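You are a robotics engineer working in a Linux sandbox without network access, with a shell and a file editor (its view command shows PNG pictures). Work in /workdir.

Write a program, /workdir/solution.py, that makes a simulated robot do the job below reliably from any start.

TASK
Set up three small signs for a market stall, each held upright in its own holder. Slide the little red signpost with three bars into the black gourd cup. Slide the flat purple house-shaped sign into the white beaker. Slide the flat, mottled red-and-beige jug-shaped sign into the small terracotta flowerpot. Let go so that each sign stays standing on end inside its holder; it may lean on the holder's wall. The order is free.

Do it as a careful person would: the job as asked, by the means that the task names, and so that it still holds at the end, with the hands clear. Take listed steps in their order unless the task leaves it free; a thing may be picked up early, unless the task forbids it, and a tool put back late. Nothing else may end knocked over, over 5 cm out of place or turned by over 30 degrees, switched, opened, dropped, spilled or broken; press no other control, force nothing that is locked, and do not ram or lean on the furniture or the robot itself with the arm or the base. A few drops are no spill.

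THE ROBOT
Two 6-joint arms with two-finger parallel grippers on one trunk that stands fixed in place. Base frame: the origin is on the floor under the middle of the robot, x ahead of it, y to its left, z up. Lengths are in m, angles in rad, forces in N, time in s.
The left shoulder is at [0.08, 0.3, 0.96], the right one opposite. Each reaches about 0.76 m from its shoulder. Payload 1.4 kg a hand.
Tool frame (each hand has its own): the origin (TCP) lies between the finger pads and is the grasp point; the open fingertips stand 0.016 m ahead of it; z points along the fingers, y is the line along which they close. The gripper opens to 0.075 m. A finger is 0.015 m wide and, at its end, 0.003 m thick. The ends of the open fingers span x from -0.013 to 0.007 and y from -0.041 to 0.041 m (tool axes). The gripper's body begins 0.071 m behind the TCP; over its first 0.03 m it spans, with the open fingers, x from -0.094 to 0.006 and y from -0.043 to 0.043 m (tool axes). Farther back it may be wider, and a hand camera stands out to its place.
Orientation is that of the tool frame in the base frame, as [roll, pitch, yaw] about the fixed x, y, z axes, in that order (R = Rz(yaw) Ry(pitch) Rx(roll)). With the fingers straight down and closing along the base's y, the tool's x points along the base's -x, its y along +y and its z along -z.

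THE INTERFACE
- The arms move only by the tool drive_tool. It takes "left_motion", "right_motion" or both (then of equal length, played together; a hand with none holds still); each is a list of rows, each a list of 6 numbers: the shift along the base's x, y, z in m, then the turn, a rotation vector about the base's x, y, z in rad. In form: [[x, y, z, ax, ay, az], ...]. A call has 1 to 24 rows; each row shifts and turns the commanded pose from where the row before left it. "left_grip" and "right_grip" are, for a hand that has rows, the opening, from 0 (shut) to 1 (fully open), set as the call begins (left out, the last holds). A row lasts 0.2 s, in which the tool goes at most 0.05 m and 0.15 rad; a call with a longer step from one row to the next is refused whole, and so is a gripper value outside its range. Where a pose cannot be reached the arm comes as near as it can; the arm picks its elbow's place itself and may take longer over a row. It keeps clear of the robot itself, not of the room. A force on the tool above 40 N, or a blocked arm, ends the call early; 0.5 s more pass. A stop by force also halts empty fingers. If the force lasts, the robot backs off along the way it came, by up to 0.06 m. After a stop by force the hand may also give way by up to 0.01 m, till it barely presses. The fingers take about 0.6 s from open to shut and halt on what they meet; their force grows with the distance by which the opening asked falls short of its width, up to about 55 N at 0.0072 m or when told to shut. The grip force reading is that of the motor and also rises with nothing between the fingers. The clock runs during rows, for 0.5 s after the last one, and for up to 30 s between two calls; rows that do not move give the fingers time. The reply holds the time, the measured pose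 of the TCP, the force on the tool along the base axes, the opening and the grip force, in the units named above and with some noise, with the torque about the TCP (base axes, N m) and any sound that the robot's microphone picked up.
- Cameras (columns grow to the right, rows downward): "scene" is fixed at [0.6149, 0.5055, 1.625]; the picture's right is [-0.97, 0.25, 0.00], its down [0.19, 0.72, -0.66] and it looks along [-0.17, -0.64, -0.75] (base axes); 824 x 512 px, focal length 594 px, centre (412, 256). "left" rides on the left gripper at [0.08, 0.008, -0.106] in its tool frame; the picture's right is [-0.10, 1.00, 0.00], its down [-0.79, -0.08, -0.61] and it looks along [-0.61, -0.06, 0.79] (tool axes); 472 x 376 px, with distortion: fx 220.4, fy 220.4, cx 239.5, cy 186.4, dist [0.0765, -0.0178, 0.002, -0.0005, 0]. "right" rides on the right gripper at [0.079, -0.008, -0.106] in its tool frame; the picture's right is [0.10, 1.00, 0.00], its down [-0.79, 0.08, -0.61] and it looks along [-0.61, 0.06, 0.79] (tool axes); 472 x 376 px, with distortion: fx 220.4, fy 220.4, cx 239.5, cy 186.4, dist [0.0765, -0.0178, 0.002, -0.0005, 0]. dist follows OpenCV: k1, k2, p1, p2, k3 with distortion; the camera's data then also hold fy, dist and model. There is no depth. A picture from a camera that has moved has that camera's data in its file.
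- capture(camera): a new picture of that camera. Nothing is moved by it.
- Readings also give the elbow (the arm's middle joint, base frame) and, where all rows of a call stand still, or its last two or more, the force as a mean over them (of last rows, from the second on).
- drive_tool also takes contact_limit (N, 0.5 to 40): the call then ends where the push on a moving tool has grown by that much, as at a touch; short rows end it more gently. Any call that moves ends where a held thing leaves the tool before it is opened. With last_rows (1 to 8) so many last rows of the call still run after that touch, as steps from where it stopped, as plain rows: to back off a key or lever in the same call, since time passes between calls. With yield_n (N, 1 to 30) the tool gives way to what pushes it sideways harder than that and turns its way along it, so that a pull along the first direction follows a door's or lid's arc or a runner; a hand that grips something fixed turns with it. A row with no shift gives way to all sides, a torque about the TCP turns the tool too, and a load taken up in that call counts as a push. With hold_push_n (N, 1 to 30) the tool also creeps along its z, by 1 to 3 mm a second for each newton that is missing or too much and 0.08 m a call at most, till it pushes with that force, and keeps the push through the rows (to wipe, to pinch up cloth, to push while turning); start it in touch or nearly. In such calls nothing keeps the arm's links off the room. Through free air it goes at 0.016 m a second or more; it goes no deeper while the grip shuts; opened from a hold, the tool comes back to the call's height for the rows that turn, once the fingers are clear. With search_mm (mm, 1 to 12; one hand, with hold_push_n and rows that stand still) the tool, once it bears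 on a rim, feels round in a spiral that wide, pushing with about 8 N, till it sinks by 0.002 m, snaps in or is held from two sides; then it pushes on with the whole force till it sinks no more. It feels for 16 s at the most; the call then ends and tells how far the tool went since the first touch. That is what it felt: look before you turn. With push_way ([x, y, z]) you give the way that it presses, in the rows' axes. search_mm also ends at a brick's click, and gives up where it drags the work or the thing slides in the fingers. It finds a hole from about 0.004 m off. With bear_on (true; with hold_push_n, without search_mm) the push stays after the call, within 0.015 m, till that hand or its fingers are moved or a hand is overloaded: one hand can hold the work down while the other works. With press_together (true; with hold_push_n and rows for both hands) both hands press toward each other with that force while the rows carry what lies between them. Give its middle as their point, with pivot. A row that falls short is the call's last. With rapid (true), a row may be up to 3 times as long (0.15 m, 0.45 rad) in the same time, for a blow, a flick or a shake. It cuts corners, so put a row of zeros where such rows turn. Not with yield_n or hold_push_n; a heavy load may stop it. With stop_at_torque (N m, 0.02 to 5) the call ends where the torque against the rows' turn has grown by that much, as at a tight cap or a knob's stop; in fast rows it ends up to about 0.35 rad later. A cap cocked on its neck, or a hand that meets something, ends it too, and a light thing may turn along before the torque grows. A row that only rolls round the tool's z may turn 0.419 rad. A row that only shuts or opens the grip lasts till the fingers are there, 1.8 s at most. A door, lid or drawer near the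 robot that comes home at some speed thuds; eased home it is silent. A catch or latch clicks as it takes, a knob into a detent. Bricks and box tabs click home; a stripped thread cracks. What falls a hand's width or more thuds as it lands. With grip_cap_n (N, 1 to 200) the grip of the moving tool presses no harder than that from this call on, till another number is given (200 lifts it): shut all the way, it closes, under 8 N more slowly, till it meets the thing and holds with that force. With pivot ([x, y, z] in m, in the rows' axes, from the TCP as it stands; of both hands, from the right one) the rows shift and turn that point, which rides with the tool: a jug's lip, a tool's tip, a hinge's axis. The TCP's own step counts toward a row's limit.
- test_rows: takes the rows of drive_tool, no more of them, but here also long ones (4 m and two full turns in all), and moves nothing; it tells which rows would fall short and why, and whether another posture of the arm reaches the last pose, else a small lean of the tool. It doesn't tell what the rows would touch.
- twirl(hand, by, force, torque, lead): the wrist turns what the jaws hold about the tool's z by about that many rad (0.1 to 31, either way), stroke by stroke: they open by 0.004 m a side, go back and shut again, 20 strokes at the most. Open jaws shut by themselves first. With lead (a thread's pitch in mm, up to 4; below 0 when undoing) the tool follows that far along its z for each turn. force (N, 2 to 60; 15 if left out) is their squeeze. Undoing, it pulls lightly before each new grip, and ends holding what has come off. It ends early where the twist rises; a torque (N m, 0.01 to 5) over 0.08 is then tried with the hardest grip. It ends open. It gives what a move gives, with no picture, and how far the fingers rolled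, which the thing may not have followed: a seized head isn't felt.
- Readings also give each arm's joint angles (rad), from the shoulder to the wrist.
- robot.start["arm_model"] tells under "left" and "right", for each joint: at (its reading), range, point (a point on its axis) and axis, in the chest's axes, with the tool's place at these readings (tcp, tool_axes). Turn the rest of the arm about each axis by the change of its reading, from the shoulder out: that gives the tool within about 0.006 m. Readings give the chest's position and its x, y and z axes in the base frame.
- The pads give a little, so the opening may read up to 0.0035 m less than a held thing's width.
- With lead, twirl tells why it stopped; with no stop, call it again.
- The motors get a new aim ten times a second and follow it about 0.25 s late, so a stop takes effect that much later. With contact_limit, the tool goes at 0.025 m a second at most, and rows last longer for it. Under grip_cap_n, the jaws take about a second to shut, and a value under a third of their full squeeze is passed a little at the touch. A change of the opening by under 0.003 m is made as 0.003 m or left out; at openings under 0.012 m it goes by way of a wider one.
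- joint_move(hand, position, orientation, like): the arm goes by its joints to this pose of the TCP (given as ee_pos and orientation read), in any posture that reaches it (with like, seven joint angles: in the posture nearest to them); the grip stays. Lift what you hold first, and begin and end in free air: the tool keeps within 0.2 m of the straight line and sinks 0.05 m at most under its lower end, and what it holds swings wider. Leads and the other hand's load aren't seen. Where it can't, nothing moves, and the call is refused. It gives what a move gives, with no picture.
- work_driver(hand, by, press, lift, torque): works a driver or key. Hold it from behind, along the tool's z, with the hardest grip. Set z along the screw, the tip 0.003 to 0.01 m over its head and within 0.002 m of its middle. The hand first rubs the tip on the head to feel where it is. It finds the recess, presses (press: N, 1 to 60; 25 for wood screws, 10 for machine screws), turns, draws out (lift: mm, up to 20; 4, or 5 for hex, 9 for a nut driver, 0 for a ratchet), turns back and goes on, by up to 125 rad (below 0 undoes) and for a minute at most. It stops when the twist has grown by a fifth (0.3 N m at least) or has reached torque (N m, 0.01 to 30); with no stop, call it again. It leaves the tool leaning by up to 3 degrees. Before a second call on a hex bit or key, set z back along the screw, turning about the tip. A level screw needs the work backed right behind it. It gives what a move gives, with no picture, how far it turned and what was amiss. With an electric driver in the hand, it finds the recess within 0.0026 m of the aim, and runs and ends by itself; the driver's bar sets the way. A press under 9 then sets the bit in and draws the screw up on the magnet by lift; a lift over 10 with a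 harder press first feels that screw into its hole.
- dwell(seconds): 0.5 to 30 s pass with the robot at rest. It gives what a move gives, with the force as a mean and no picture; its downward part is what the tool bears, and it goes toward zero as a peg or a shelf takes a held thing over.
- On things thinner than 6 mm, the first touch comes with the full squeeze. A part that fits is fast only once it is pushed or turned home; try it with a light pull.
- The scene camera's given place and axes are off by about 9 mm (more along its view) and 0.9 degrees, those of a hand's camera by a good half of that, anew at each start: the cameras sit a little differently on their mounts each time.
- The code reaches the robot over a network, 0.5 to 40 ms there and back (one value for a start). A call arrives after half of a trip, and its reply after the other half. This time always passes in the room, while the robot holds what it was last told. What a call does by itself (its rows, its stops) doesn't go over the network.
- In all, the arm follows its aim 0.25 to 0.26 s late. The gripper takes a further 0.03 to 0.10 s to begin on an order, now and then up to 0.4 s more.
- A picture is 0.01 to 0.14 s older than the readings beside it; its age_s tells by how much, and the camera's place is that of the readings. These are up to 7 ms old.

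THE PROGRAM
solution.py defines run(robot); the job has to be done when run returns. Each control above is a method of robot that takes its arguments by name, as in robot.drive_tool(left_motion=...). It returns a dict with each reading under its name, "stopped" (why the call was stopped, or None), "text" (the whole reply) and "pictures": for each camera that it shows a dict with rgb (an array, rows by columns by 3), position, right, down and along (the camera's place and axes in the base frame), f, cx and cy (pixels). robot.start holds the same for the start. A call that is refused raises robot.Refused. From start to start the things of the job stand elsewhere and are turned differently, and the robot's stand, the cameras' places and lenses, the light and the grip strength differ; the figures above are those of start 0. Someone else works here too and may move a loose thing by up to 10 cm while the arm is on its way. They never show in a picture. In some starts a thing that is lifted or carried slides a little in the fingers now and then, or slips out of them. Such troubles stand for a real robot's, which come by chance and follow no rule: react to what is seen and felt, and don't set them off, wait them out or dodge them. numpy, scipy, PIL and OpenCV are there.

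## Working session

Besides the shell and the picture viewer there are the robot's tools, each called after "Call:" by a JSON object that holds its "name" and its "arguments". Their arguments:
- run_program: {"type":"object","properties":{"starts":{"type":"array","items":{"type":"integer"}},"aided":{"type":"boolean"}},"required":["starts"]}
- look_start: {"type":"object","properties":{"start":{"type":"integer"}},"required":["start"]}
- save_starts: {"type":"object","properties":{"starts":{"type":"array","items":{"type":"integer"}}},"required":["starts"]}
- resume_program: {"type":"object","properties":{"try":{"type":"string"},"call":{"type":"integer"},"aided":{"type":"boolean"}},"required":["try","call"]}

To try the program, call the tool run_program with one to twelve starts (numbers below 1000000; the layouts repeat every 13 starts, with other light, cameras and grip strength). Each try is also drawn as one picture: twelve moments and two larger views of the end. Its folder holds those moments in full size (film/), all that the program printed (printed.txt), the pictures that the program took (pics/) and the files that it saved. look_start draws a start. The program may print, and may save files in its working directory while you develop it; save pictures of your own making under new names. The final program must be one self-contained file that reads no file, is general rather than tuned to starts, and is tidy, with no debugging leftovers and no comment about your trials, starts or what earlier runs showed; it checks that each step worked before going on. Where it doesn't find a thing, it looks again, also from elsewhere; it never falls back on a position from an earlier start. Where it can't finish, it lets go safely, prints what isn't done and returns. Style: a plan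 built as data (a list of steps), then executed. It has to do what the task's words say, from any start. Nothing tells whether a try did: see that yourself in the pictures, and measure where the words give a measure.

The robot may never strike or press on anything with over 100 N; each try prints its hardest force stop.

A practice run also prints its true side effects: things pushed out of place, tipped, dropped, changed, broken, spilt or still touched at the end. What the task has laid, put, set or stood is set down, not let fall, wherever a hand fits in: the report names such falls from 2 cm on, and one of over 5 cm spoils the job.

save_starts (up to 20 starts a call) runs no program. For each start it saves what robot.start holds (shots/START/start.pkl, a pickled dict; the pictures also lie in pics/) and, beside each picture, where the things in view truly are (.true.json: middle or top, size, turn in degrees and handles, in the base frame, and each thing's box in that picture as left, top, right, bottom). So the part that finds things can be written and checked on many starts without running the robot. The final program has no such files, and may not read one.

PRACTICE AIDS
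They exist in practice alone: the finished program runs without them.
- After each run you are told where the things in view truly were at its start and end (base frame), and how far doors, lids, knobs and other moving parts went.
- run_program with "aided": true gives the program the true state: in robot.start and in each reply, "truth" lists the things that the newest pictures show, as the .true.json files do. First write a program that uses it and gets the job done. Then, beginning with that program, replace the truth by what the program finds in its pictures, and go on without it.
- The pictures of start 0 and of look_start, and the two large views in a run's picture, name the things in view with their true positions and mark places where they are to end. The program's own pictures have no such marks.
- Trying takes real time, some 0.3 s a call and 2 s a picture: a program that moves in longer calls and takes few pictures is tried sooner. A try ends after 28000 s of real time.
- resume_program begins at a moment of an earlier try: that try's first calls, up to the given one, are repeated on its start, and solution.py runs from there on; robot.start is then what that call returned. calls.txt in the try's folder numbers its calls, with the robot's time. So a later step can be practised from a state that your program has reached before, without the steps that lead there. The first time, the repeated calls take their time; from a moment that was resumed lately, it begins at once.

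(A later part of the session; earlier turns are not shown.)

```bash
        hidden = solid.hides(inside, eye, 1.5 * MM)
        if mouth is not None:
            at_rim = inside + (eye - inside) * ((mouth[1] - inside[:, 2]) / (eye - inside)[:, 2])[:, None]
            within = np.hypot(inside[:, 0], inside[:, 1]) < mouth[0]
            hidden &= ~(within & (np.hypot(at_rim[:, 0], at_rim[:, 1]) < mouth[0] - 3 * MM))
            hidden &= inside[:, 2] < mouth[1]
        seen &= ~hidden
    count = len(whole.points)
    rim, skin = seen[:count], seen[count:]
    share = rim.sum() / max(own[:count].sum(), 0.5 * count)
    return Outline(whole.points[rim], whole.tangents[rim], whole.weights[rim], whole.skin[skin]), share


def image_normals(view, frame, shape, pixels):
    along = view.project(apply(frame, shape.points + 1e-4 * shape.tangents)) - pixels
    return unit(along)[:, ::-1] * (1, -1)


def coarse_match(view, thing, frame, doubt, shape):
    """Scans the poses that the doubt allows for the best match of edges and colour."""
    rim = Outline(*(part[::max(1, len(part) // 70)] for part in shape))
    count = len(rim.points)
    pixels, slopes = view.linearise(frame, np.vstack([rim.points, rim.skin]))
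    normals = image_normals(view, frame, rim, pixels[:count])
    ways = np.round(np.arctan2(normals[:, 1], normals[:, 0]) / np.pi * view.WAYS).astype(int) % view.WAYS
    root = np.linalg.cholesky(doubt)
    moves = slopes @ root
    slide = moves.mean(0)
    _, sizes, modes = np.linalg.svd((moves - slide).reshape(-1, 6), full_matrices=False)
    rungs = (sizes[:3] / np.sqrt(len(pixels)) * 1.2).round().clip(0, (7, 3, 1)).astype(int)
    spread = slide @ slide.T + 0.5 * np.eye(2)
    span = np.minimum(3.5 * np.sqrt(np.diag(spread)), 60)
    stride = max(1.0, np.sqrt(span.prod() / 350))
    slides = box(*(np.arange(-(s // stride), s // stride + 1) * stride for s in span), [0])[:, :2]
    rarity = (slides @ inverse(spread) * slides).sum(1)
    slides, rarity = slides[rarity < 14], rarity[rarity < 14]
    best_score, best_move = -np.inf, None
    for amounts in box(*(np.linspace(-2.4, 2.4, 2 * r + 1) if r else [0] for r in rungs)):
        bent = (moves - slide) @ (amounts @ modes[:3])
        rows, columns = view.cells(pixels + bent + slides[:, None])
        scores = view.edges[ways, rows[:, :count], columns[:, :count]] @ rim.weights / rim.weights.sum()
        if len(rim.skin):
            scores += 0.4 * view.likeness(thing.paint)[rows[:, count:], columns[:, count:]].mean(1)
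        scores -= 0.005 * (rarity + amounts @ amounts)
        if scores.max() > best_score:
            best_score, best_move = scores.max(), bent + slides[scores.argmax()]
    moves = moves.reshape(-1, 6)
    return root @ np.linalg.solve(moves.T @ moves + 2 * np.eye(6), moves.T @ best_move.ravel())


def fit_outline(view, thing, expected, doubt, blockers):
    """Fits a thing's pose in the camera's frame. Gives None if too little of it is in sight."""
    shape, share = visible_outline(view, thing, expected, blockers)
    if share < 0.3 or len(shape.points) < 20:
        return None
    step, prior = coarse_match(view, thing, expected, doubt, shape), inverse(doubt)
    for index, blur in enumerate((2.5, 2.0, 2.0, 1.5, 1.5, 1.0, 1.0, 1.0)):
        frame = expected @ nudge(step)
        if index in (0, 3):
            shape, _ = visible_outline(view, thing, frame, blockers)
            if len(shape.points) < 15:
                return None
        pixels, slopes = view.linearise(frame, shape.points)
        normals = image_normals(view, frame, shape, pixels)
        slopes = np.einsum("na,nak->nk", normals, slopes)
        offsets, contrast = view.nearest_edges(pixels, normals, blur)
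        slack = thing.model_error * view.focal / np.linalg.norm(frame[:3, 3])
        noise = np.hypot(0.4, slack)
        weights = shape.weights * contrast / (1 + (offsets / np.hypot(0.6 * blur, slack)) ** 2)
        weights *= min(0.3, 25 / shape.weights.sum()) / noise ** 2
        information = slopes.T @ (weights[:, None] * slopes)
        step += np.linalg.solve(information + prior, slopes.T @ (weights * offsets) - prior @ step)
    frame = expected @ nudge(step)
    close = np.abs(offsets) < 0.6 + noise
    paint = 1.0
    if len(shape.skin):
        paint = view.likeness(thing.paint)[view.cells(view.project(apply(frame, shape.skin)))].mean()
    return Fit(frame, information, np.average(close * contrast, weights=shape.weights), paint)


def table_candidates(view, camera, thing, count=5):
    """The likeliest poses of a thing on the table, judged by its colour alone."""
    likeness, to_camera = view.likeness(thing.paint), inverse(camera)

    def share(points):
        pixels = view.project(apply(to_camera, points))
        return (likeness[view.cells(pixels)] * view.shows(pixels, 0)).mean(-1)

    lying = isinstance(thing, Sign)
    spots = box(np.arange(0.24, 0.8, 0.004), np.arange(-0.56, 0.56, 0.004), [TABLE + lying * THICKNESS / 2])
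    core = box((-0.01, 0, 0.01), (-0.01, 0, 0.01), [0 if lying else thing.height / 2])
    promise = share(spots[:, None] + core)
    spots = spots[np.argsort(-promise)[:min((promise > 0.3).sum(), 1500 if lying else 8000)]]
    if not len(spots):
        return []
    if lying:
        yaws = np.arange(36) * 10 * DEG
        scores = np.array([share(spots[:, None] + thing.inner[::2] @ turn(Z * yaw).T) - 0.8 * share(
            spots[:, None] + thing.surround[::2] @ turn(Z * yaw).T) for yaw in yaws]).T
    else:
        yaws = np.zeros(1)
        across = unit(np.cross(spots - camera[:3, 3], Z))[:, None]

        def band(fractions):
            fraction, z, _ = box(fractions, np.arange(10, 75, 10) * MM, [0]).T
            return spots[:, None] + across * (fraction * thing.girth(z))[:, None] + Z * z[:, None]

        scores = (share(band((-0.8, -0.4, 0, 0.4, 0.8))) - 0.6 * share(band((-1.25, 1.25))))[:, None]
    found = []
    while len(found) < count and scores.max() > 0.15:
        spot, yaw = np.unravel_index(scores.argmax(), scores.shape)
        found.append(pose(turn(Z * yaws[yaw]), spots[spot]))
        near = np.linalg.norm(spots - spots[spot], axis=1) < 0.02
        scores[np.ix_(near, np.cos(yaws - yaws[yaw]) > 0.8)] = 0
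    return found


# ---------------------------------------------------------------- what is known

def camera_pose(picture):
    axes = np.c_[picture["right"], picture["down"], picture["along"]]
    return pose(Rotation.from_matrix(axes).as_matrix(), picture["position"])


def read_pose(reply, hand):
    return pose(Rotation.from_euler("xyz", reply[hand + "_orientation"]).as_matrix(),
                reply[hand + "_ee_pos"])


def spread(shifts, turns):
    """A covariance of nudges from standard deviations in mm and degrees."""
    return np.diag(np.r_[np.ones(3) * shifts * MM, np.ones(3) * turns * DEG] ** 2)


class World:
    """A Kalman filter over the things' poses and the errors of arms and cameras.

    A joint's true angle differs from its reading by an offset, by a give under load,
    by terms that go with the angle and by a rest that changes as the joint moves.
    """
    JOINT_DOUBT = np.outer((1.5, 1.0, 0.8, 0.8, 0.25), np.ones(6)).ravel() * DEG

    def __init__(self, start):
        self.arms = {hand: Arm(start, hand) for hand in HANDS}
        self.mounts = {name: camera_pose(picture) for name, picture in start["pictures"].items()}
        blocks = {"scene": spread((4, 4, 8), 0.6)}
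        for hand in HANDS:
            self.mounts[hand] = inverse(read_pose(start, hand)) @ self.mounts[hand]
            blocks[hand] = spread(3, 0.4)
            blocks[hand, "joints"] = np.diag(self.JOINT_DOUBT ** 2)
        blocks.update({thing: np.zeros((6, 6)) for thing in THINGS})
        ends = np.cumsum([len(block) for block in blocks.values()])
        self.slots = {key: slice(end - len(blocks[key]), end) for key, end in zip(blocks, ends)}
        self.state, self.doubt = np.zeros(ends[-1]), np.zeros((ends[-1], ends[-1]))
        for key, block in blocks.items():
            self.loosen(key, block)
        self.anchors, self.carrier = {}, {}
        self.joints, self.openings = {}, {}
        self.read(start)

    def read(self, reply):
        for hand, arm in self.arms.items():
            joints = arm.solve(read_pose(reply, hand))[0][0]
            moved = np.abs(joints - self.joints.get(hand, joints))
            kept = np.exp(-(moved + 0.15 * moved.max()) / 0.5)
            rest = np.arange(len(self.state))[self.slots[hand, "joints"]][-6:]
            self.state[rest] *= kept
            self.doubt[rest] *= kept[:, None]
            self.doubt[:, rest] *= kept
            self.doubt[rest, rest] += (1 - kept ** 2) * self.JOINT_DOUBT[-6:] ** 2
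            self.joints[hand], self.openings[hand] = joints, reply[hand + "_gripper_width"]

    def loosen(self, key, doubt):
        self.doubt[self.slots[key], self.slots[key]] += doubt

    def put(self, thing, frame, doubt, carrier=None):
        """Starts a thing's estimate afresh, in the room or in a hand's frame."""
        slot = self.slots[thing]
        self.state[slot], self.doubt[slot], self.doubt[:, slot] = 0, 0, 0
        self.loosen(thing, doubt)
        self.anchors[thing], self.carrier[thing] = frame, carrier

    def forget(self, thing):
        self.anchors.pop(thing, None)
        self.carrier.pop(thing, None)

    def joint_errors(self, hand, joints):
        arm = self.arms[hand]
        away = joints - arm.at
        terms = np.array([np.ones(6), arm.loads(joints) - arm.loads(arm.at), np.sin(away),
                          1 - np.cos(away), np.ones(6)])
        return (terms * self.state[self.slots[hand, "joints"]].reshape(-1, 6)).sum(0)

    def true_joints(self, hand):
        return self.joints[hand] + self.joint_errors(hand, self.joints[hand])

    def tool(self, hand):
        return self.arms[hand].tool(self.true_joints(hand))

    def camera(self, name):
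        mount = self.mounts[name] @ nudge(self.state[self.slots[name]])
        return self.tool(name) @ mount if name in HANDS else mount

    def local(self, thing):
        return self.anchors[thing] @ nudge(self.state[self.slots[thing]])

    def place(self, thing):
        hand = self.carrier[thing]
        return self.tool(hand) @ self.local(thing) if hand else self.local(thing)

    def held_by(self, hand):
        return next((thing for thing, carrier in self.carrier.items() if carrier == hand), None)

    def arm_body(self, hand):
        return self.arms[hand].body(self.true_joints(hand), self.openings[hand])

    def blockers(self, name, thing):
        """What may hide a thing from a camera, posed in that camera's frame."""
        back = inverse(self.camera(name))
        parts = [(solid, back @ frame, None) for hand in HANDS for solid, frame in self.arm_body(hand)
                 if hand != name or solid not in PALM[2:]]
        for other in self.anchors:
            if other is not thing:
                mouth = (other.mouth, other.height) if isinstance(other, Holder) else None
                parts += [(solid, back @ self.place(other), mouth) for solid in other.solids]
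        return parts

    def sensitivity(self, relation, keys):
        """A relative pose, and how it is nudged by each entry of the state."""
        frame, slopes = relation(), np.zeros((6, len(self.state)))
        back = inverse(frame)
        for key in keys:
            for index in range(self.slots[key].start, self.slots[key].stop):
                self.state[index] += 1e-5
                slopes[:, index] = step_of(back @ relation()) / 1e-5
                self.state[index] -= 1e-5
        return frame, slopes

    def match(self, name, view, thing):
        """Fits a thing in a view; gives the fit and a function that takes it into the filter."""
        own = isinstance(thing, Fingers)
        keys = {name}
        if not own:
            moving = {name, self.carrier[thing]} if name != self.carrier[thing] else set()
            keys |= {thing} | {(hand, "joints") for hand in HANDS if hand in moving}

        def relation():
            return inverse(self.camera(name)) @ (self.tool(name) if own else self.place(thing))

        expected, slopes = self.sensitivity(relation, keys)
        doubt = slopes @ self.doubt @ slopes.T + spread(0.15, 0.15)
        fit = fit_outline(view, thing, expected, doubt, [] if own else self.blockers(name, thing))

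        def accept():
            gain = self.doubt @ slopes.T @ inverse(doubt)
            self.state += gain @ step_of(inverse(expected) @ fit.frame)
            self.state += gain @ step_of(inverse(relation()) @ fit.frame)
            self.doubt -= gain @ (doubt - inverse(inverse(doubt) + fit.information)) @ gain.T

        return fit, accept

    def track(self, name, view, thing):
        """True if the thing shows where it is expected, False if not, None if it is hidden."""
        fit, accept = self.match(name, view, thing)
        if fit is None:
            return None
        if fit.edges < 0.45 or fit.paint < 0.35:
            return False
        accept()
        return True

    def search(self, name, view, thing):
        """Looks for a thing all over the table."""
        lying = isinstance(thing, Sign)
        doubt = spread((6, 6, 0.2), (0.2, 0.2, 8)) if lying else spread((8, 8, 0.5), 0.3)
        best_merit, best = 0.0, None
        for frame in table_candidates(view, self.camera(name), thing):
            if any(np.linalg.norm((self.place(other) - frame)[:2, 3]) < 0.04
                   for other in self.anchors if other is not thing):
                continue
            self.put(thing, frame, doubt)
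            fit, _ = self.match(name, view, thing)
            if fit and fit.edges > 0.55 and fit.paint > 0.5 and fit.edges * fit.paint > best_merit:
                best_merit, best = fit.edges * fit.paint, frame
        self.forget(thing)
        if best is not None:
            self.put(thing, best, doubt)
            self.track(name, view, thing)
        return best is not None

EOF
cd ../dev && cat > lib.py <<'EOF'
import glob,pickle,json,time,sys
for f in sorted(glob.glob('/workdir/src/[0-9]_*.py')): exec(compile(open(f).read(),f,'exec'))
np.set_printoptions(suppress=True,linewidth=200,precision=3)
from mont import mont
LAY=json.load(open('/workdir/dev/layouts.json')); KEY={SIGNPOST:'post',HOUSE:'house',JUG:'jug',GOURD:'gourd',BEAKER:'beaker',POT:'pot'}
def draw(W,name,view,rgb,z=2,things=None,hands=False):
    im=cv2.resize(np.ascontiguousarray(rgb[...,::-1]),None,fx=z,fy=z,interpolation=cv2.INTER_CUBIC); back=inverse(W.camera(name))
    L=[(t,back@W.place(t),W.blockers(name,t)) for t in (things or W.anchors) if t in W.anchors]
    if name in HANDS: L.append((Fingers(W.openings[name]),back@W.tool(name),[]))
    for t,f,b in L:
        sh,_=visible_outline(view,t,f,b)
        for p in view.project(apply(f,sh.points)): cv2.circle(im,tuple((((p+.5)*z-.5)*16).astype(int).tolist()),10,(0,255,0),-1,cv2.LINE_AA,4)
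    if hands:
        for h in HANDS:
            for p in view.project(apply(back,cloud(W.arm_body(h)))): cv2.circle(im,tuple(((p+.5)*z).clip(-9,9999).astype(int).tolist()),1,(255,255,0),-1)
    return im
EOF
cat > t1.py <<'EOF'
from lib import *
st=pickle.load(open('../shots/0/start.pkl','rb'))
for h in HANDS:
    a=Arm(st,h); rng=np.random.default_rng(0); Q=rng.uniform([-.8,0,.6,-1,.5,-1.9],[.8,1.3,2.2,1.4,2.6,1.9],(200,6)); q,s=a.solve(np.array([a.tool(q) for q in Q])); print(h,np.percentile(np.abs(q-Q).max(1),[50,95]),a.signs,len(cloud(a.body(a.at,.075))))
for s in map(int,sys.argv[1:]):
    st=pickle.load(open(f'../shots/{s}/start.pkl','rb')); t0=time.time(); W=World(st); v=View(st['pictures']['scene']); out=f'{s:3d}'
    for t in THINGS:
        if W.search('scene',v,t):
            fit,_=W.match('scene',v,t); T=W.place(t); e=np.linalg.norm(T[:2,3]-LAY[str(s%13)][KEY[t]][:2])
            out+=f' | {KEY[t]} {e*1e3:3.0f} {np.degrees(step_of(T)[5]):3.0f} e{fit.edges:.2f} p{fit.paint:.2f}'
        else: out+=f' | {KEY[t]} MISSING'
    print(out,f'{time.time()-t0:.1f}s')
    if s==0: cv2.imwrite('../v/m.png',draw(W,'scene',v,st['pictures']['scene']['rgb'],hands=True))
EOF
python3 t1.py $(seq 0 19)
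```

```text
left [0. 0.] [-1.  1.  1.  1.  1. -1.] 533
right [0. 0.] [ 1.  1.  1.  1. -1.  1.] 536
  0 | gourd  22  -0 e0.98 p0.74 | beaker  33   0 e1.00 p0.82 | pot  31  -0 e0.86 p0.92 | post  33  -1 e0.92 p0.80 | house  37  -1 e0.97 p0.96 | jug  33  -1 e0.98 p0.90 2.6sTraceback (most recent call last):
  File "/workdir/dev/t1.py", line 10, in <module>
    out+=f' | {KEY[t]} {e*1e3:3.0f} {np.degrees(step_of(T)[5]):3.0f} e{fit.edges:.2f} p{fit.paint:.2f}'
                                                                       ^^^^^^^^^
AttributeError: 'NoneType' object has no attribute 'edges'
```

```bash
cd /workdir; ls; ls src dev runs; cat src/1_shapes.py
```

```text
dev
pics
runs
shots
solution.py
src
start0
v
dev:
a1.py
an3.py
ba.py
ba_003_start2.pkl
ba_003_start5.pkl
ba_003_start6.pkl
col.py
colours.pkl
e1.py
e2.py
e3.py
ef.py
em.py
explib.py
fing0.py
fit2.pkl
fit5.pkl
fit6.pkl
hold0.py
hold1.py
kin0.py
layouts.json
lib.py
mont.py
rect.py
t1.py

runs:
002_start0
003_start2
003_start5
003_start6
004_start1
004_start4

src:
1_shapes.py
2_arm.py
3_vision.py
"""Stand three flat signs upright in their holders.

A sign is pinched off the table by its edges and passed between the hands until
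the hand that reaches its holder has it by the faces, at the top. That hand lowers
it into the holder while the other one watches from the side. One Kalman filter,
fed with outlines fitted to the pictures, keeps the places of the things together
with the errors of the arms' readings and of the cameras' mounts.
"""
import itertools
from collections import namedtuple

import cv2
import numpy as np
from scipy.spatial import ConvexHull
from scipy.spatial.transform import Rotation

MM = 0.001
DEG = np.pi / 180
X, Y, Z = np.eye(3)
HANDS = ("left", "right")
OTHER = {"left": "right", "right": "left"}
TABLE = 0.86
THICKNESS = 7 * MM
FULL_OPENING = 75 * MM


class Trouble(Exception):
    """A step cannot go on as it was planned."""


# ---------------------------------------------------------------- geometry

def turn(vector):
    return cv2.Rodrigues(np.asarray(vector, float))[0]


def pose(rotation=np.eye(3), position=(0, 0, 0)):
    frame = np.eye(4)
    frame[:3, :3], frame[:3, 3] = rotation, position
    return frame


def shift(vector):
    return pose(position=vector)


def nudge(step):
    return pose(turn(step[3:]), step[:3])


def step_of(frame):
    return np.r_[frame[:3, 3], Rotation.from_matrix(frame[:3, :3]).as_rotvec()]


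def base_step(start, end):
    """Shift and turn, along the base axes, that lead from one pose to another."""
    return step_of(pose(end[:3, :3] @ start[:3, :3].T, end[:3, 3] - start[:3, 3]))


def apply(frame, points):
    return np.asarray(points) @ frame[:3, :3].T + frame[:3, 3]


def unit(vectors):
    return vectors / np.maximum(np.linalg.norm(vectors, axis=-1, keepdims=True), 1e-12)


def heading(angle):
    angle = np.asarray(angle, float)
    return np.stack([np.cos(angle), np.sin(angle), 0 * angle], -1)


def box(xs, ys, zs):
    return np.array(list(itertools.product(xs, ys, zs)), float)


def between(start, end, spacing):
    """Evenly spread points on a segment, without its ends."""
    count = max(1, int(np.linalg.norm(end - start) / spacing))
    return start + (end - start) * ((np.arange(count) + 0.5) / count)[:, None]


inverse = np.linalg.inv
CUBE = box((-1, 1), (-1, 1), (-1, 1))
BALL = unit(np.delete(box((-1, 0, 1), (-1, 0, 1), (-1, 0, 1)), 13, axis=0))


class Convex:
    """A convex solid, for tests of clearance and of sight."""

    def __init__(self, corners, spacing=14 * MM):
        hull = ConvexHull(corners)
        normals = np.vstack([hull.equations[:, :3], BALL])
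        self.normals = unit(np.unique(normals.round(2), axis=0))
        self.offsets = (corners @ self.normals.T).max(0)
        self.centre = (corners.min(0) + corners.max(0)) / 2
        self.radius = np.linalg.norm(corners - self.centre, axis=1).max()
        ribs = {tuple(sorted(pair)) for face in hull.simplices
                for pair in itertools.combinations(face, 2)}
        points = np.vstack([corners[hull.vertices]] + [
            between(corners[a], corners[b], spacing) for a, b in sorted(ribs)])
        _, kept = np.unique((points / spacing).round(), axis=0, return_index=True)
        self.points = np.unique(np.vstack([corners[hull.vertices], points[kept]]), axis=0)

    def distance(self, points):
        return (points @ self.normals.T - self.offsets).max(-1)

    def hides(self, points, eye, grown=0.0):
        """Which points cannot be seen from the eye because of this solid."""
        room = self.offsets + grown - points @ self.normals.T
        rate = (eye - points) @ self.normals.T
        crossing = room / np.where(np.abs(rate) < 1e-9, 1e-9, rate)
        enters = np.where(rate < 0, crossing, 0).max(1).clip(0)
        leaves = np.where(rate >= 0, crossing, 1).min(1).clip(None, 1)
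        return enters < leaves


def placed(frame, solids):
    """A body is a list of (solid, pose) pairs."""
    return [(solid, frame) for solid in solids]


def cloud(body):
    return np.vstack([apply(frame, solid.points) for solid, frame in body])


def clearance(points, body, enough=0.06):
    """The least distance from the points to the body, up to what is enough."""
    for solid, frame in body:
        local = (points - frame[:3, 3]) @ frame[:3, :3]
        near = ((local - solid.centre) ** 2).sum(1) < (solid.radius + max(enough, 0)) ** 2
        if near.any():
            enough = min(enough, solid.distance(local[near]).min())
    return enough


# ---------------------------------------------------------------- the things

Colour = namedtuple("Colour", "mean spread")
Outline = namedtuple("Outline", "points tangents weights skin")


def colour(mean, spread):
    """A normal law over log(red/green), log(blue/green) and log brightness."""
    return Colour(np.array(mean, np.float32), np.array(spread, np.float32))


def outline(pieces, skin):
    """Joins (points, tangent, weight) pieces; skin points show the thing's colour."""
    return Outline(np.vstack([p for p, _, _ in pieces]),
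                   np.vstack([np.broadcast_to(t, p.shape) for p, t, _ in pieces]),
                   np.concatenate([np.broadcast_to(w, len(p)) for p, _, w in pieces]), skin)


class Sign:
    """A flat, symmetric plate: x across, y from foot to top, z through its faces.

    Each part is given by the right half of its rim in mm, from below. The edge
    holds are (height, width) pairs; the face holds are (x, y) points.
    """
    model_error = 0.2 * MM

    def __init__(self, name, paint, parts, edge_holds, top_hold, low_holds, stem=None):
        self.name, self.paint = name, paint
        self.length = max(y for part in parts for _, y in part) * MM
        self.half_width = max(x for part in parts for x, _ in part) * MM
        self.foot = -Y * self.length / 2
        self.rims = [self._rim(part) for part in parts]
        self.solids = [Convex(np.vstack([rim + Z * THICKNESS / 2, rim - Z * THICKNESS / 2]), 9 * MM)
                       for rim in self.rims]
        self.points = cloud(placed(np.eye(4), self.solids))
        self.edge_holds = [(self._spot(0, y), width * MM) for y, width in edge_holds]
        self.top_hold = self._spot(*top_hold)
        self.low_holds = [self._spot(*hold) for hold in low_holds]
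        grid = box(np.arange(-42, 43, 6), np.arange(-57, 58, 4), [0]) * MM
        depth = np.array([solid.distance(grid) for solid in self.solids])
        painted = np.delete(depth, [] if stem is None else stem, axis=0)
        self.inner = grid[painted.min(0) < -2 * MM]
        self.surround = grid[(depth.min(0) > 4 * MM) & (depth.min(0) < 11 * MM)]
        self.edges = [(between(a, b, 2.5 * MM), unit(b - a)) for rim in self.rims
                      for a, b in zip(rim, np.roll(rim, -1, 0))]
        self.edges = [(points[self._free(points + np.cross(way, Z) * MM)], way)
                      for points, way in self.edges]

    def _spot(self, x, y):
        return np.array([x, y, 0]) * MM + self.foot

    def _rim(self, half):
        return np.array([self._spot(x, y) for x, y in half]
                        + [self._spot(-x, y) for x, y in half[::-1] if x])

    def _free(self, points):
        return np.min([solid.distance(points) for solid in self.solids], axis=0) > 0

    def outline(self, eye, focal):
        pixel = np.linalg.norm(eye) / focal
        face = Z * np.copysign(THICKNESS / 2, eye[2])
        edge_on = abs(unit(eye)[2]) < 0.2
        pieces, skin = [], [] if edge_on else [self.inner + face]
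        for points, way in self.edges:
            if not len(points):
                continue
            sight = unit(eye - points.mean(0))
            flank = sight @ np.cross(way, Z)
            if flank * THICKNESS > 2.5 * pixel:
                pieces += [(points + face, way, 0.7), (points - face, way, 0.7)]
                skin += [points] if edge_on else []
            elif not edge_on:
                inward = 0.5 if flank > 0 else 0.0
                pieces.append((points + face * (1 - inward), way, 1 - inward))
        if edge_on:
            pieces += [(np.vstack(self.rims) + Z * z, Z, 2.0) for z in (-1.5 * MM, 0, 1.5 * MM)]
        return outline(pieces, np.vstack(skin or [self.inner]))


class Holder:
    """A round vessel with its origin on the table, under the middle of its mouth.

    The wall is a list of (radius, height) pairs in mm. The mouth is the inner radius
    at the rim, the seat the height at which its sign's foot comes to rest, and the
    collar the (radius, height) of a visible ring below the rim.
    """
    model_error = 0.8 * MM

    def __init__(self, name, paint, wall, mouth, seat, collar=None, wall_trust=1.0):
        self.name, self.paint, self.wall_trust = name, paint, wall_trust
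        self.wall = np.array(wall) * MM
        self.radius, self.height = self.wall[-1]
        self.mouth, self.seat = mouth * MM, seat * MM
        self.collar = collar and np.array(collar) * MM
        ring = heading(np.arange(16) * np.pi / 8)
        self.solids = [Convex(np.vstack([r * ring + z * Z for r, z in self.wall]), 20 * MM)]

    def girth(self, heights):
        return np.interp(heights, self.wall[:, 1], self.wall[:, 0])

    def outline(self, eye, focal):
        angles = np.arange(-np.pi, np.pi, np.pi / 40)
        facing = np.arctan2(eye[1], eye[0])
        ring, round_ = heading(facing + angles), heading(facing + angles + np.pi / 2)
        front = np.abs(angles) < 65 * DEG
        lip = np.where(np.abs(angles) < 80 * DEG, self.mouth, self.radius)
        pieces = [(ring * lip[:, None] + Z * self.height, round_, 1.0)]
        if self.collar is not None:
            pieces.append((ring[front] * self.collar[0] + Z * self.collar[1], round_[front], 0.5))
        for (r0, z0), (r1, z1) in zip(self.wall, self.wall[1:]):
            r, z = between(np.array([r0, z0]), np.array([r1, z1]), 3 * MM).T
            slope = (r1 - r0) / (z1 - z0)
            grazing = (r + slope * (eye[2] - z)) / np.hypot(eye[0], eye[1])
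            seen = np.abs(grazing) < 0.8
            trust = 1.0 if z1 == self.height else self.wall_trust
            for side in (-1, 1):
                out = heading(facing + side * np.arccos(grazing[seen]))
                pieces.append((out * r[seen, None] + Z * z[seen, None], unit(out * slope + Z), trust))
        skin = [ring[front][::4] * self.girth(z) + Z * z for z in np.arange(15, 72, 8) * MM]
        return outline(pieces, np.vstack(skin))


WOOD = colour((0.20, -0.25, 4.25), (0.07, 0.07, 0.40))
SIGNPOST = Sign("red signpost", colour((0.74, -0.20, 4.25), (0.19, 0.12, 0.45)),
                [[(26, y), (26, y + 14)] for y in (34, 54, 74)] + [[(3.5, 0), (3.5, 90)]],
                edge_holds=[(41, 52), (61, 52), (81, 52)], top_hold=(6, 80),
                low_holds=[(0, 41), (12, 41), (-12, 41)], stem=3)
HOUSE = Sign("purple house sign", colour((0.32, 0.45, 4.40), (0.14, 0.20, 0.45)),
             [[(30, 0), (30, 55), (0, 85)]],
             edge_holds=[(16, 60), (30, 60), (44, 60)], top_hold=(0, 69),
             low_holds=[(0, 13), (14, 13), (-14, 13)])
JUG = Sign("jug sign", colour((0.38, -0.15, 4.65), (0.16, 0.07, 0.33)),
           [[(28, 0), (30, 25), (8, 55)], [(8, 55), (12, 75)]],
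           edge_holds=[(14, 59), (24, 60), (68, 23.5)], top_hold=(0, 63),
           low_holds=[(0, 12), (14, 12), (-14, 12)])
GOURD = Holder("black gourd cup", colour((0.20, -0.12, 3.50), (0.14, 0.17, 0.42)),
               [(22, 0), (34, 8), (41, 22), (42, 36), (40, 55), (35, 75), (34.5, 88)],
               mouth=33.5, seat=4, collar=(35, 75), wall_trust=0.25)
BEAKER = Holder("white beaker", colour((0.04, -0.08, 4.85), (0.07, 0.10, 0.42)),
                [(31, 0), (38, 8), (39.5, 20), (40, 80)], mouth=37, seat=8)
POT = Holder("terracotta flowerpot", colour((0.46, -0.28, 4.40), (0.09, 0.11, 0.50)),
             [(30, 0), (41, 61), (43.5, 63), (45, 80)], mouth=40, seat=15)
JOBS = {SIGNPOST: GOURD, HOUSE: BEAKER, JUG: POT}
THINGS = (*JOBS.values(), *JOBS)
```

```bash
cd /workdir; cat src/2_arm.py
```

```text
# ---------------------------------------------------------------- the arms

def finger(side):
    """A wedge-shaped finger with its pad in the plane y = 0, in the tool frame."""
    tip = box((6, -3), (0, 2), [16])
    knuckle = np.array([(6, 0, -7), (6, 6, -7), (-25, 0, -7), (-19, 6, -7)])
    root = box((7, -70), (3, 24), [-64])
    slider = box((7, -94), (-35, 24), (-64, -76))
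    return [Convex(corners * (MM, side * MM, MM), spacing * MM) for corners, spacing in
            ((np.vstack([tip, knuckle]), 7), (np.vstack([knuckle, root]), 14), (slider, 25))]


FINGERS = {side: finger(side) for side in (-1, 1)}
PALM = [Convex(corners * MM, 22 * MM) for corners in (
    box((7, -94), (-45, 45), (-71, -103)),
    box((-12, -76), (-32, 32), (-103, -190)),
    box((64, 96), (-24, 24), (-92, -124)),
    np.vstack([box([70], (-14, 14), (-102, -118)), box([-15], (-6, 6), (-126, -140))]))]


def hand_body(frame, opening):
    return placed(frame, PALM) + [part for side, solids in FINGERS.items() for part in
                                  placed(frame @ shift(Y * side * opening / 2), solids)]


class Fingers:
    """The outline of a hand's own fingers, which tells how its camera is mounted."""
    model_error = 0.3 * MM
    paint = None
    solids = ()
    LINES = np.array([[(5.5, 2.0, 14.5), (5.0, 5.6, -5.5)], [(5.0, 7.5, -11), (7.0, 22.5, -53)],
                      [(-6, 0.2, 14), (-17, 0.2, 3)], [(-22, 0.2, -3), (-42, 0.2, -35)],
                      [(6, 0.3, 8), (7, 3.0, -52)]]) * MM

    def __init__(self, opening):
        self.opening = opening

    def outline(self, eye, focal):
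        lines = [line * (1, side, 1) + Y * side * self.opening / 2
                 for line in self.LINES for side in (-1, 1)]
        return outline([(between(a, b, 1.5 * MM), unit(b - a), 1.0) for a, b in lines],
                       np.zeros((0, 3)))


class Arm:
    """Forward and closed-form inverse kinematics of one six-joint arm."""
    JOINTS = [0, 1, 3, 4, 5, 6]
    WRIST_AXES = np.c_[-Z, Y, X]

    def __init__(self, start, hand):
        model, chest = start["arm_model"][hand], np.array(start["chest position"])
        self.at, self.limits, points, axes = (
            np.array(model[key], float)[self.JOINTS] for key in ("at", "range", "point", "axis"))
        self.points, self.axes = points + chest, unit(axes)
        self.rest = pose(Rotation.from_matrix(np.transpose(model["tool_axes"])).as_matrix(),
                         chest + model["tcp"])
        yaw_point, roll_point = self.points[4:]
        wrist = roll_point + self.axes[5] * ((yaw_point - roll_point) @ self.axes[5])
        self.wrist = apply(inverse(self.rest), wrist)
        ahead = np.cross(self.axes[1], Z)
        self.shoulder, elbow, pitch_point, centre = (
            (p - self.points[0]) @ ahead + 1j * p[2] for p in (*self.points[1:4], wrist))
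        self.upper, self.fore = elbow - self.shoulder, pitch_point - elbow
        _, self.swing, self.angles = (value[0] for value in self._wrist_of(self.rest[None]))
        self.neck = (centre - pitch_point) * np.exp(1j * self.angles[0])
        self.signs = np.sign([self.axes[0] @ Z, 1, 1, 1, self.axes[4] @ np.cross(
            self.rest[:3, 2], self.axes[3]), self.axes[5] @ self.rest[:3, 2]])
        self.links = [Convex(np.vstack([a + BALL * radius, b + BALL * radius]), 35 * MM)
                      for a, b, radius in ((*self.points[1:3], 0.05), (*self.points[2:4], 0.045),
                                           (*self.points[3:5], 0.048))]

    def _wrist_of(self, tools):
        centre = tools[:, :3, :3] @ self.wrist + tools[:, :3, 3]
        reach = centre - self.points[0]
        swing = np.arctan2(reach[:, 1], reach[:, 0])
        level = Rotation.from_rotvec(-swing[:, None] * Z).as_matrix() @ tools[:, :3, :3]
        m = level @ self.WRIST_AXES.T
        angles = np.c_[np.arctan2(-m[:, 2, 0], m[:, 0, 0]), np.arcsin(m[:, 1, 0].clip(-1, 1)),
                       np.arctan2(-m[:, 1, 2], m[:, 1, 1])]
        return np.hypot(reach[:, 0], reach[:, 1]) + 1j * centre[:, 2], swing, angles

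    def solve(self, tools):
        """Joint angles for a stack of tool poses, and how far (rad) they are from a limit."""
        centre, swing, angles = self._wrist_of(np.reshape(tools, (-1, 4, 4)))
        span = centre - self.neck * np.exp(-1j * angles[:, 0]) - self.shoulder
        a, b = abs(self.upper), abs(self.fore)
        stretch = (abs(span) ** 2 - a * a - b * b) / (2 * a * b)
        bend = np.arccos(stretch.clip(-1, 1))
        upper = np.angle(span) + np.angle(a + b * np.exp(1j * bend))
        upper_dip = np.angle(self.upper) - upper
        fore_dip = np.angle(self.fore) - upper + bend
        turns = angles - self.angles
        joints = self.at + self.signs * np.c_[swing - self.swing, upper_dip, fore_dip - upper_dip,
                                              turns[:, 0] - fore_dip, turns[:, 1:]]
        inside = np.minimum(joints - self.limits[:, 0], self.limits[:, 1] - joints)
        inside[:, 4] -= 0.15
        return joints, np.min([inside.min(1), 0.5 * bend - 0.15, 2.2 - bend], axis=0)

    def frames(self, joints):
        """How each link has moved from where the model describes it."""
        frames = [np.eye(4)]
        for point, axis, angle in zip(self.points, self.axes, joints - self.at):
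            rotation = turn(axis * angle)
            frames.append(frames[-1] @ pose(rotation, point - rotation @ point))
        return frames[1:]

    def tool(self, joints):
        return self.frames(joints)[-1] @ self.rest

    def body(self, joints, opening):
        frames = self.frames(joints)
        return list(zip(self.links, frames[1:4])) + hand_body(frames[-1] @ self.rest, opening)

    def loads(self, joints):
        """The torque of the links' weight on each joint, as a share of a typical one."""
        frames = self.frames(joints)
        pivots = np.array([apply(f, p) for f, p in zip(frames, self.points)])
        axes = np.array([f[:3, :3] @ a for f, a in zip(frames, self.axes)])
        palm = apply(frames[-1] @ self.rest, PALM[0].centre)
        middles = (pivots + np.vstack([pivots[1:], palm])) / 2
        middles[-1] = palm
        masses = np.array([0, 1.5, 1.0, 0.5, 0.4, 0.6])
        levers = np.array([masses[j:] @ (middles[j:] - pivots[j]) for j in range(6)])
        return (np.cross(levers, -Z) * axes).sum(1) / (1, 0.8, 0.6, 0.15, 0.06, 0.02)
```

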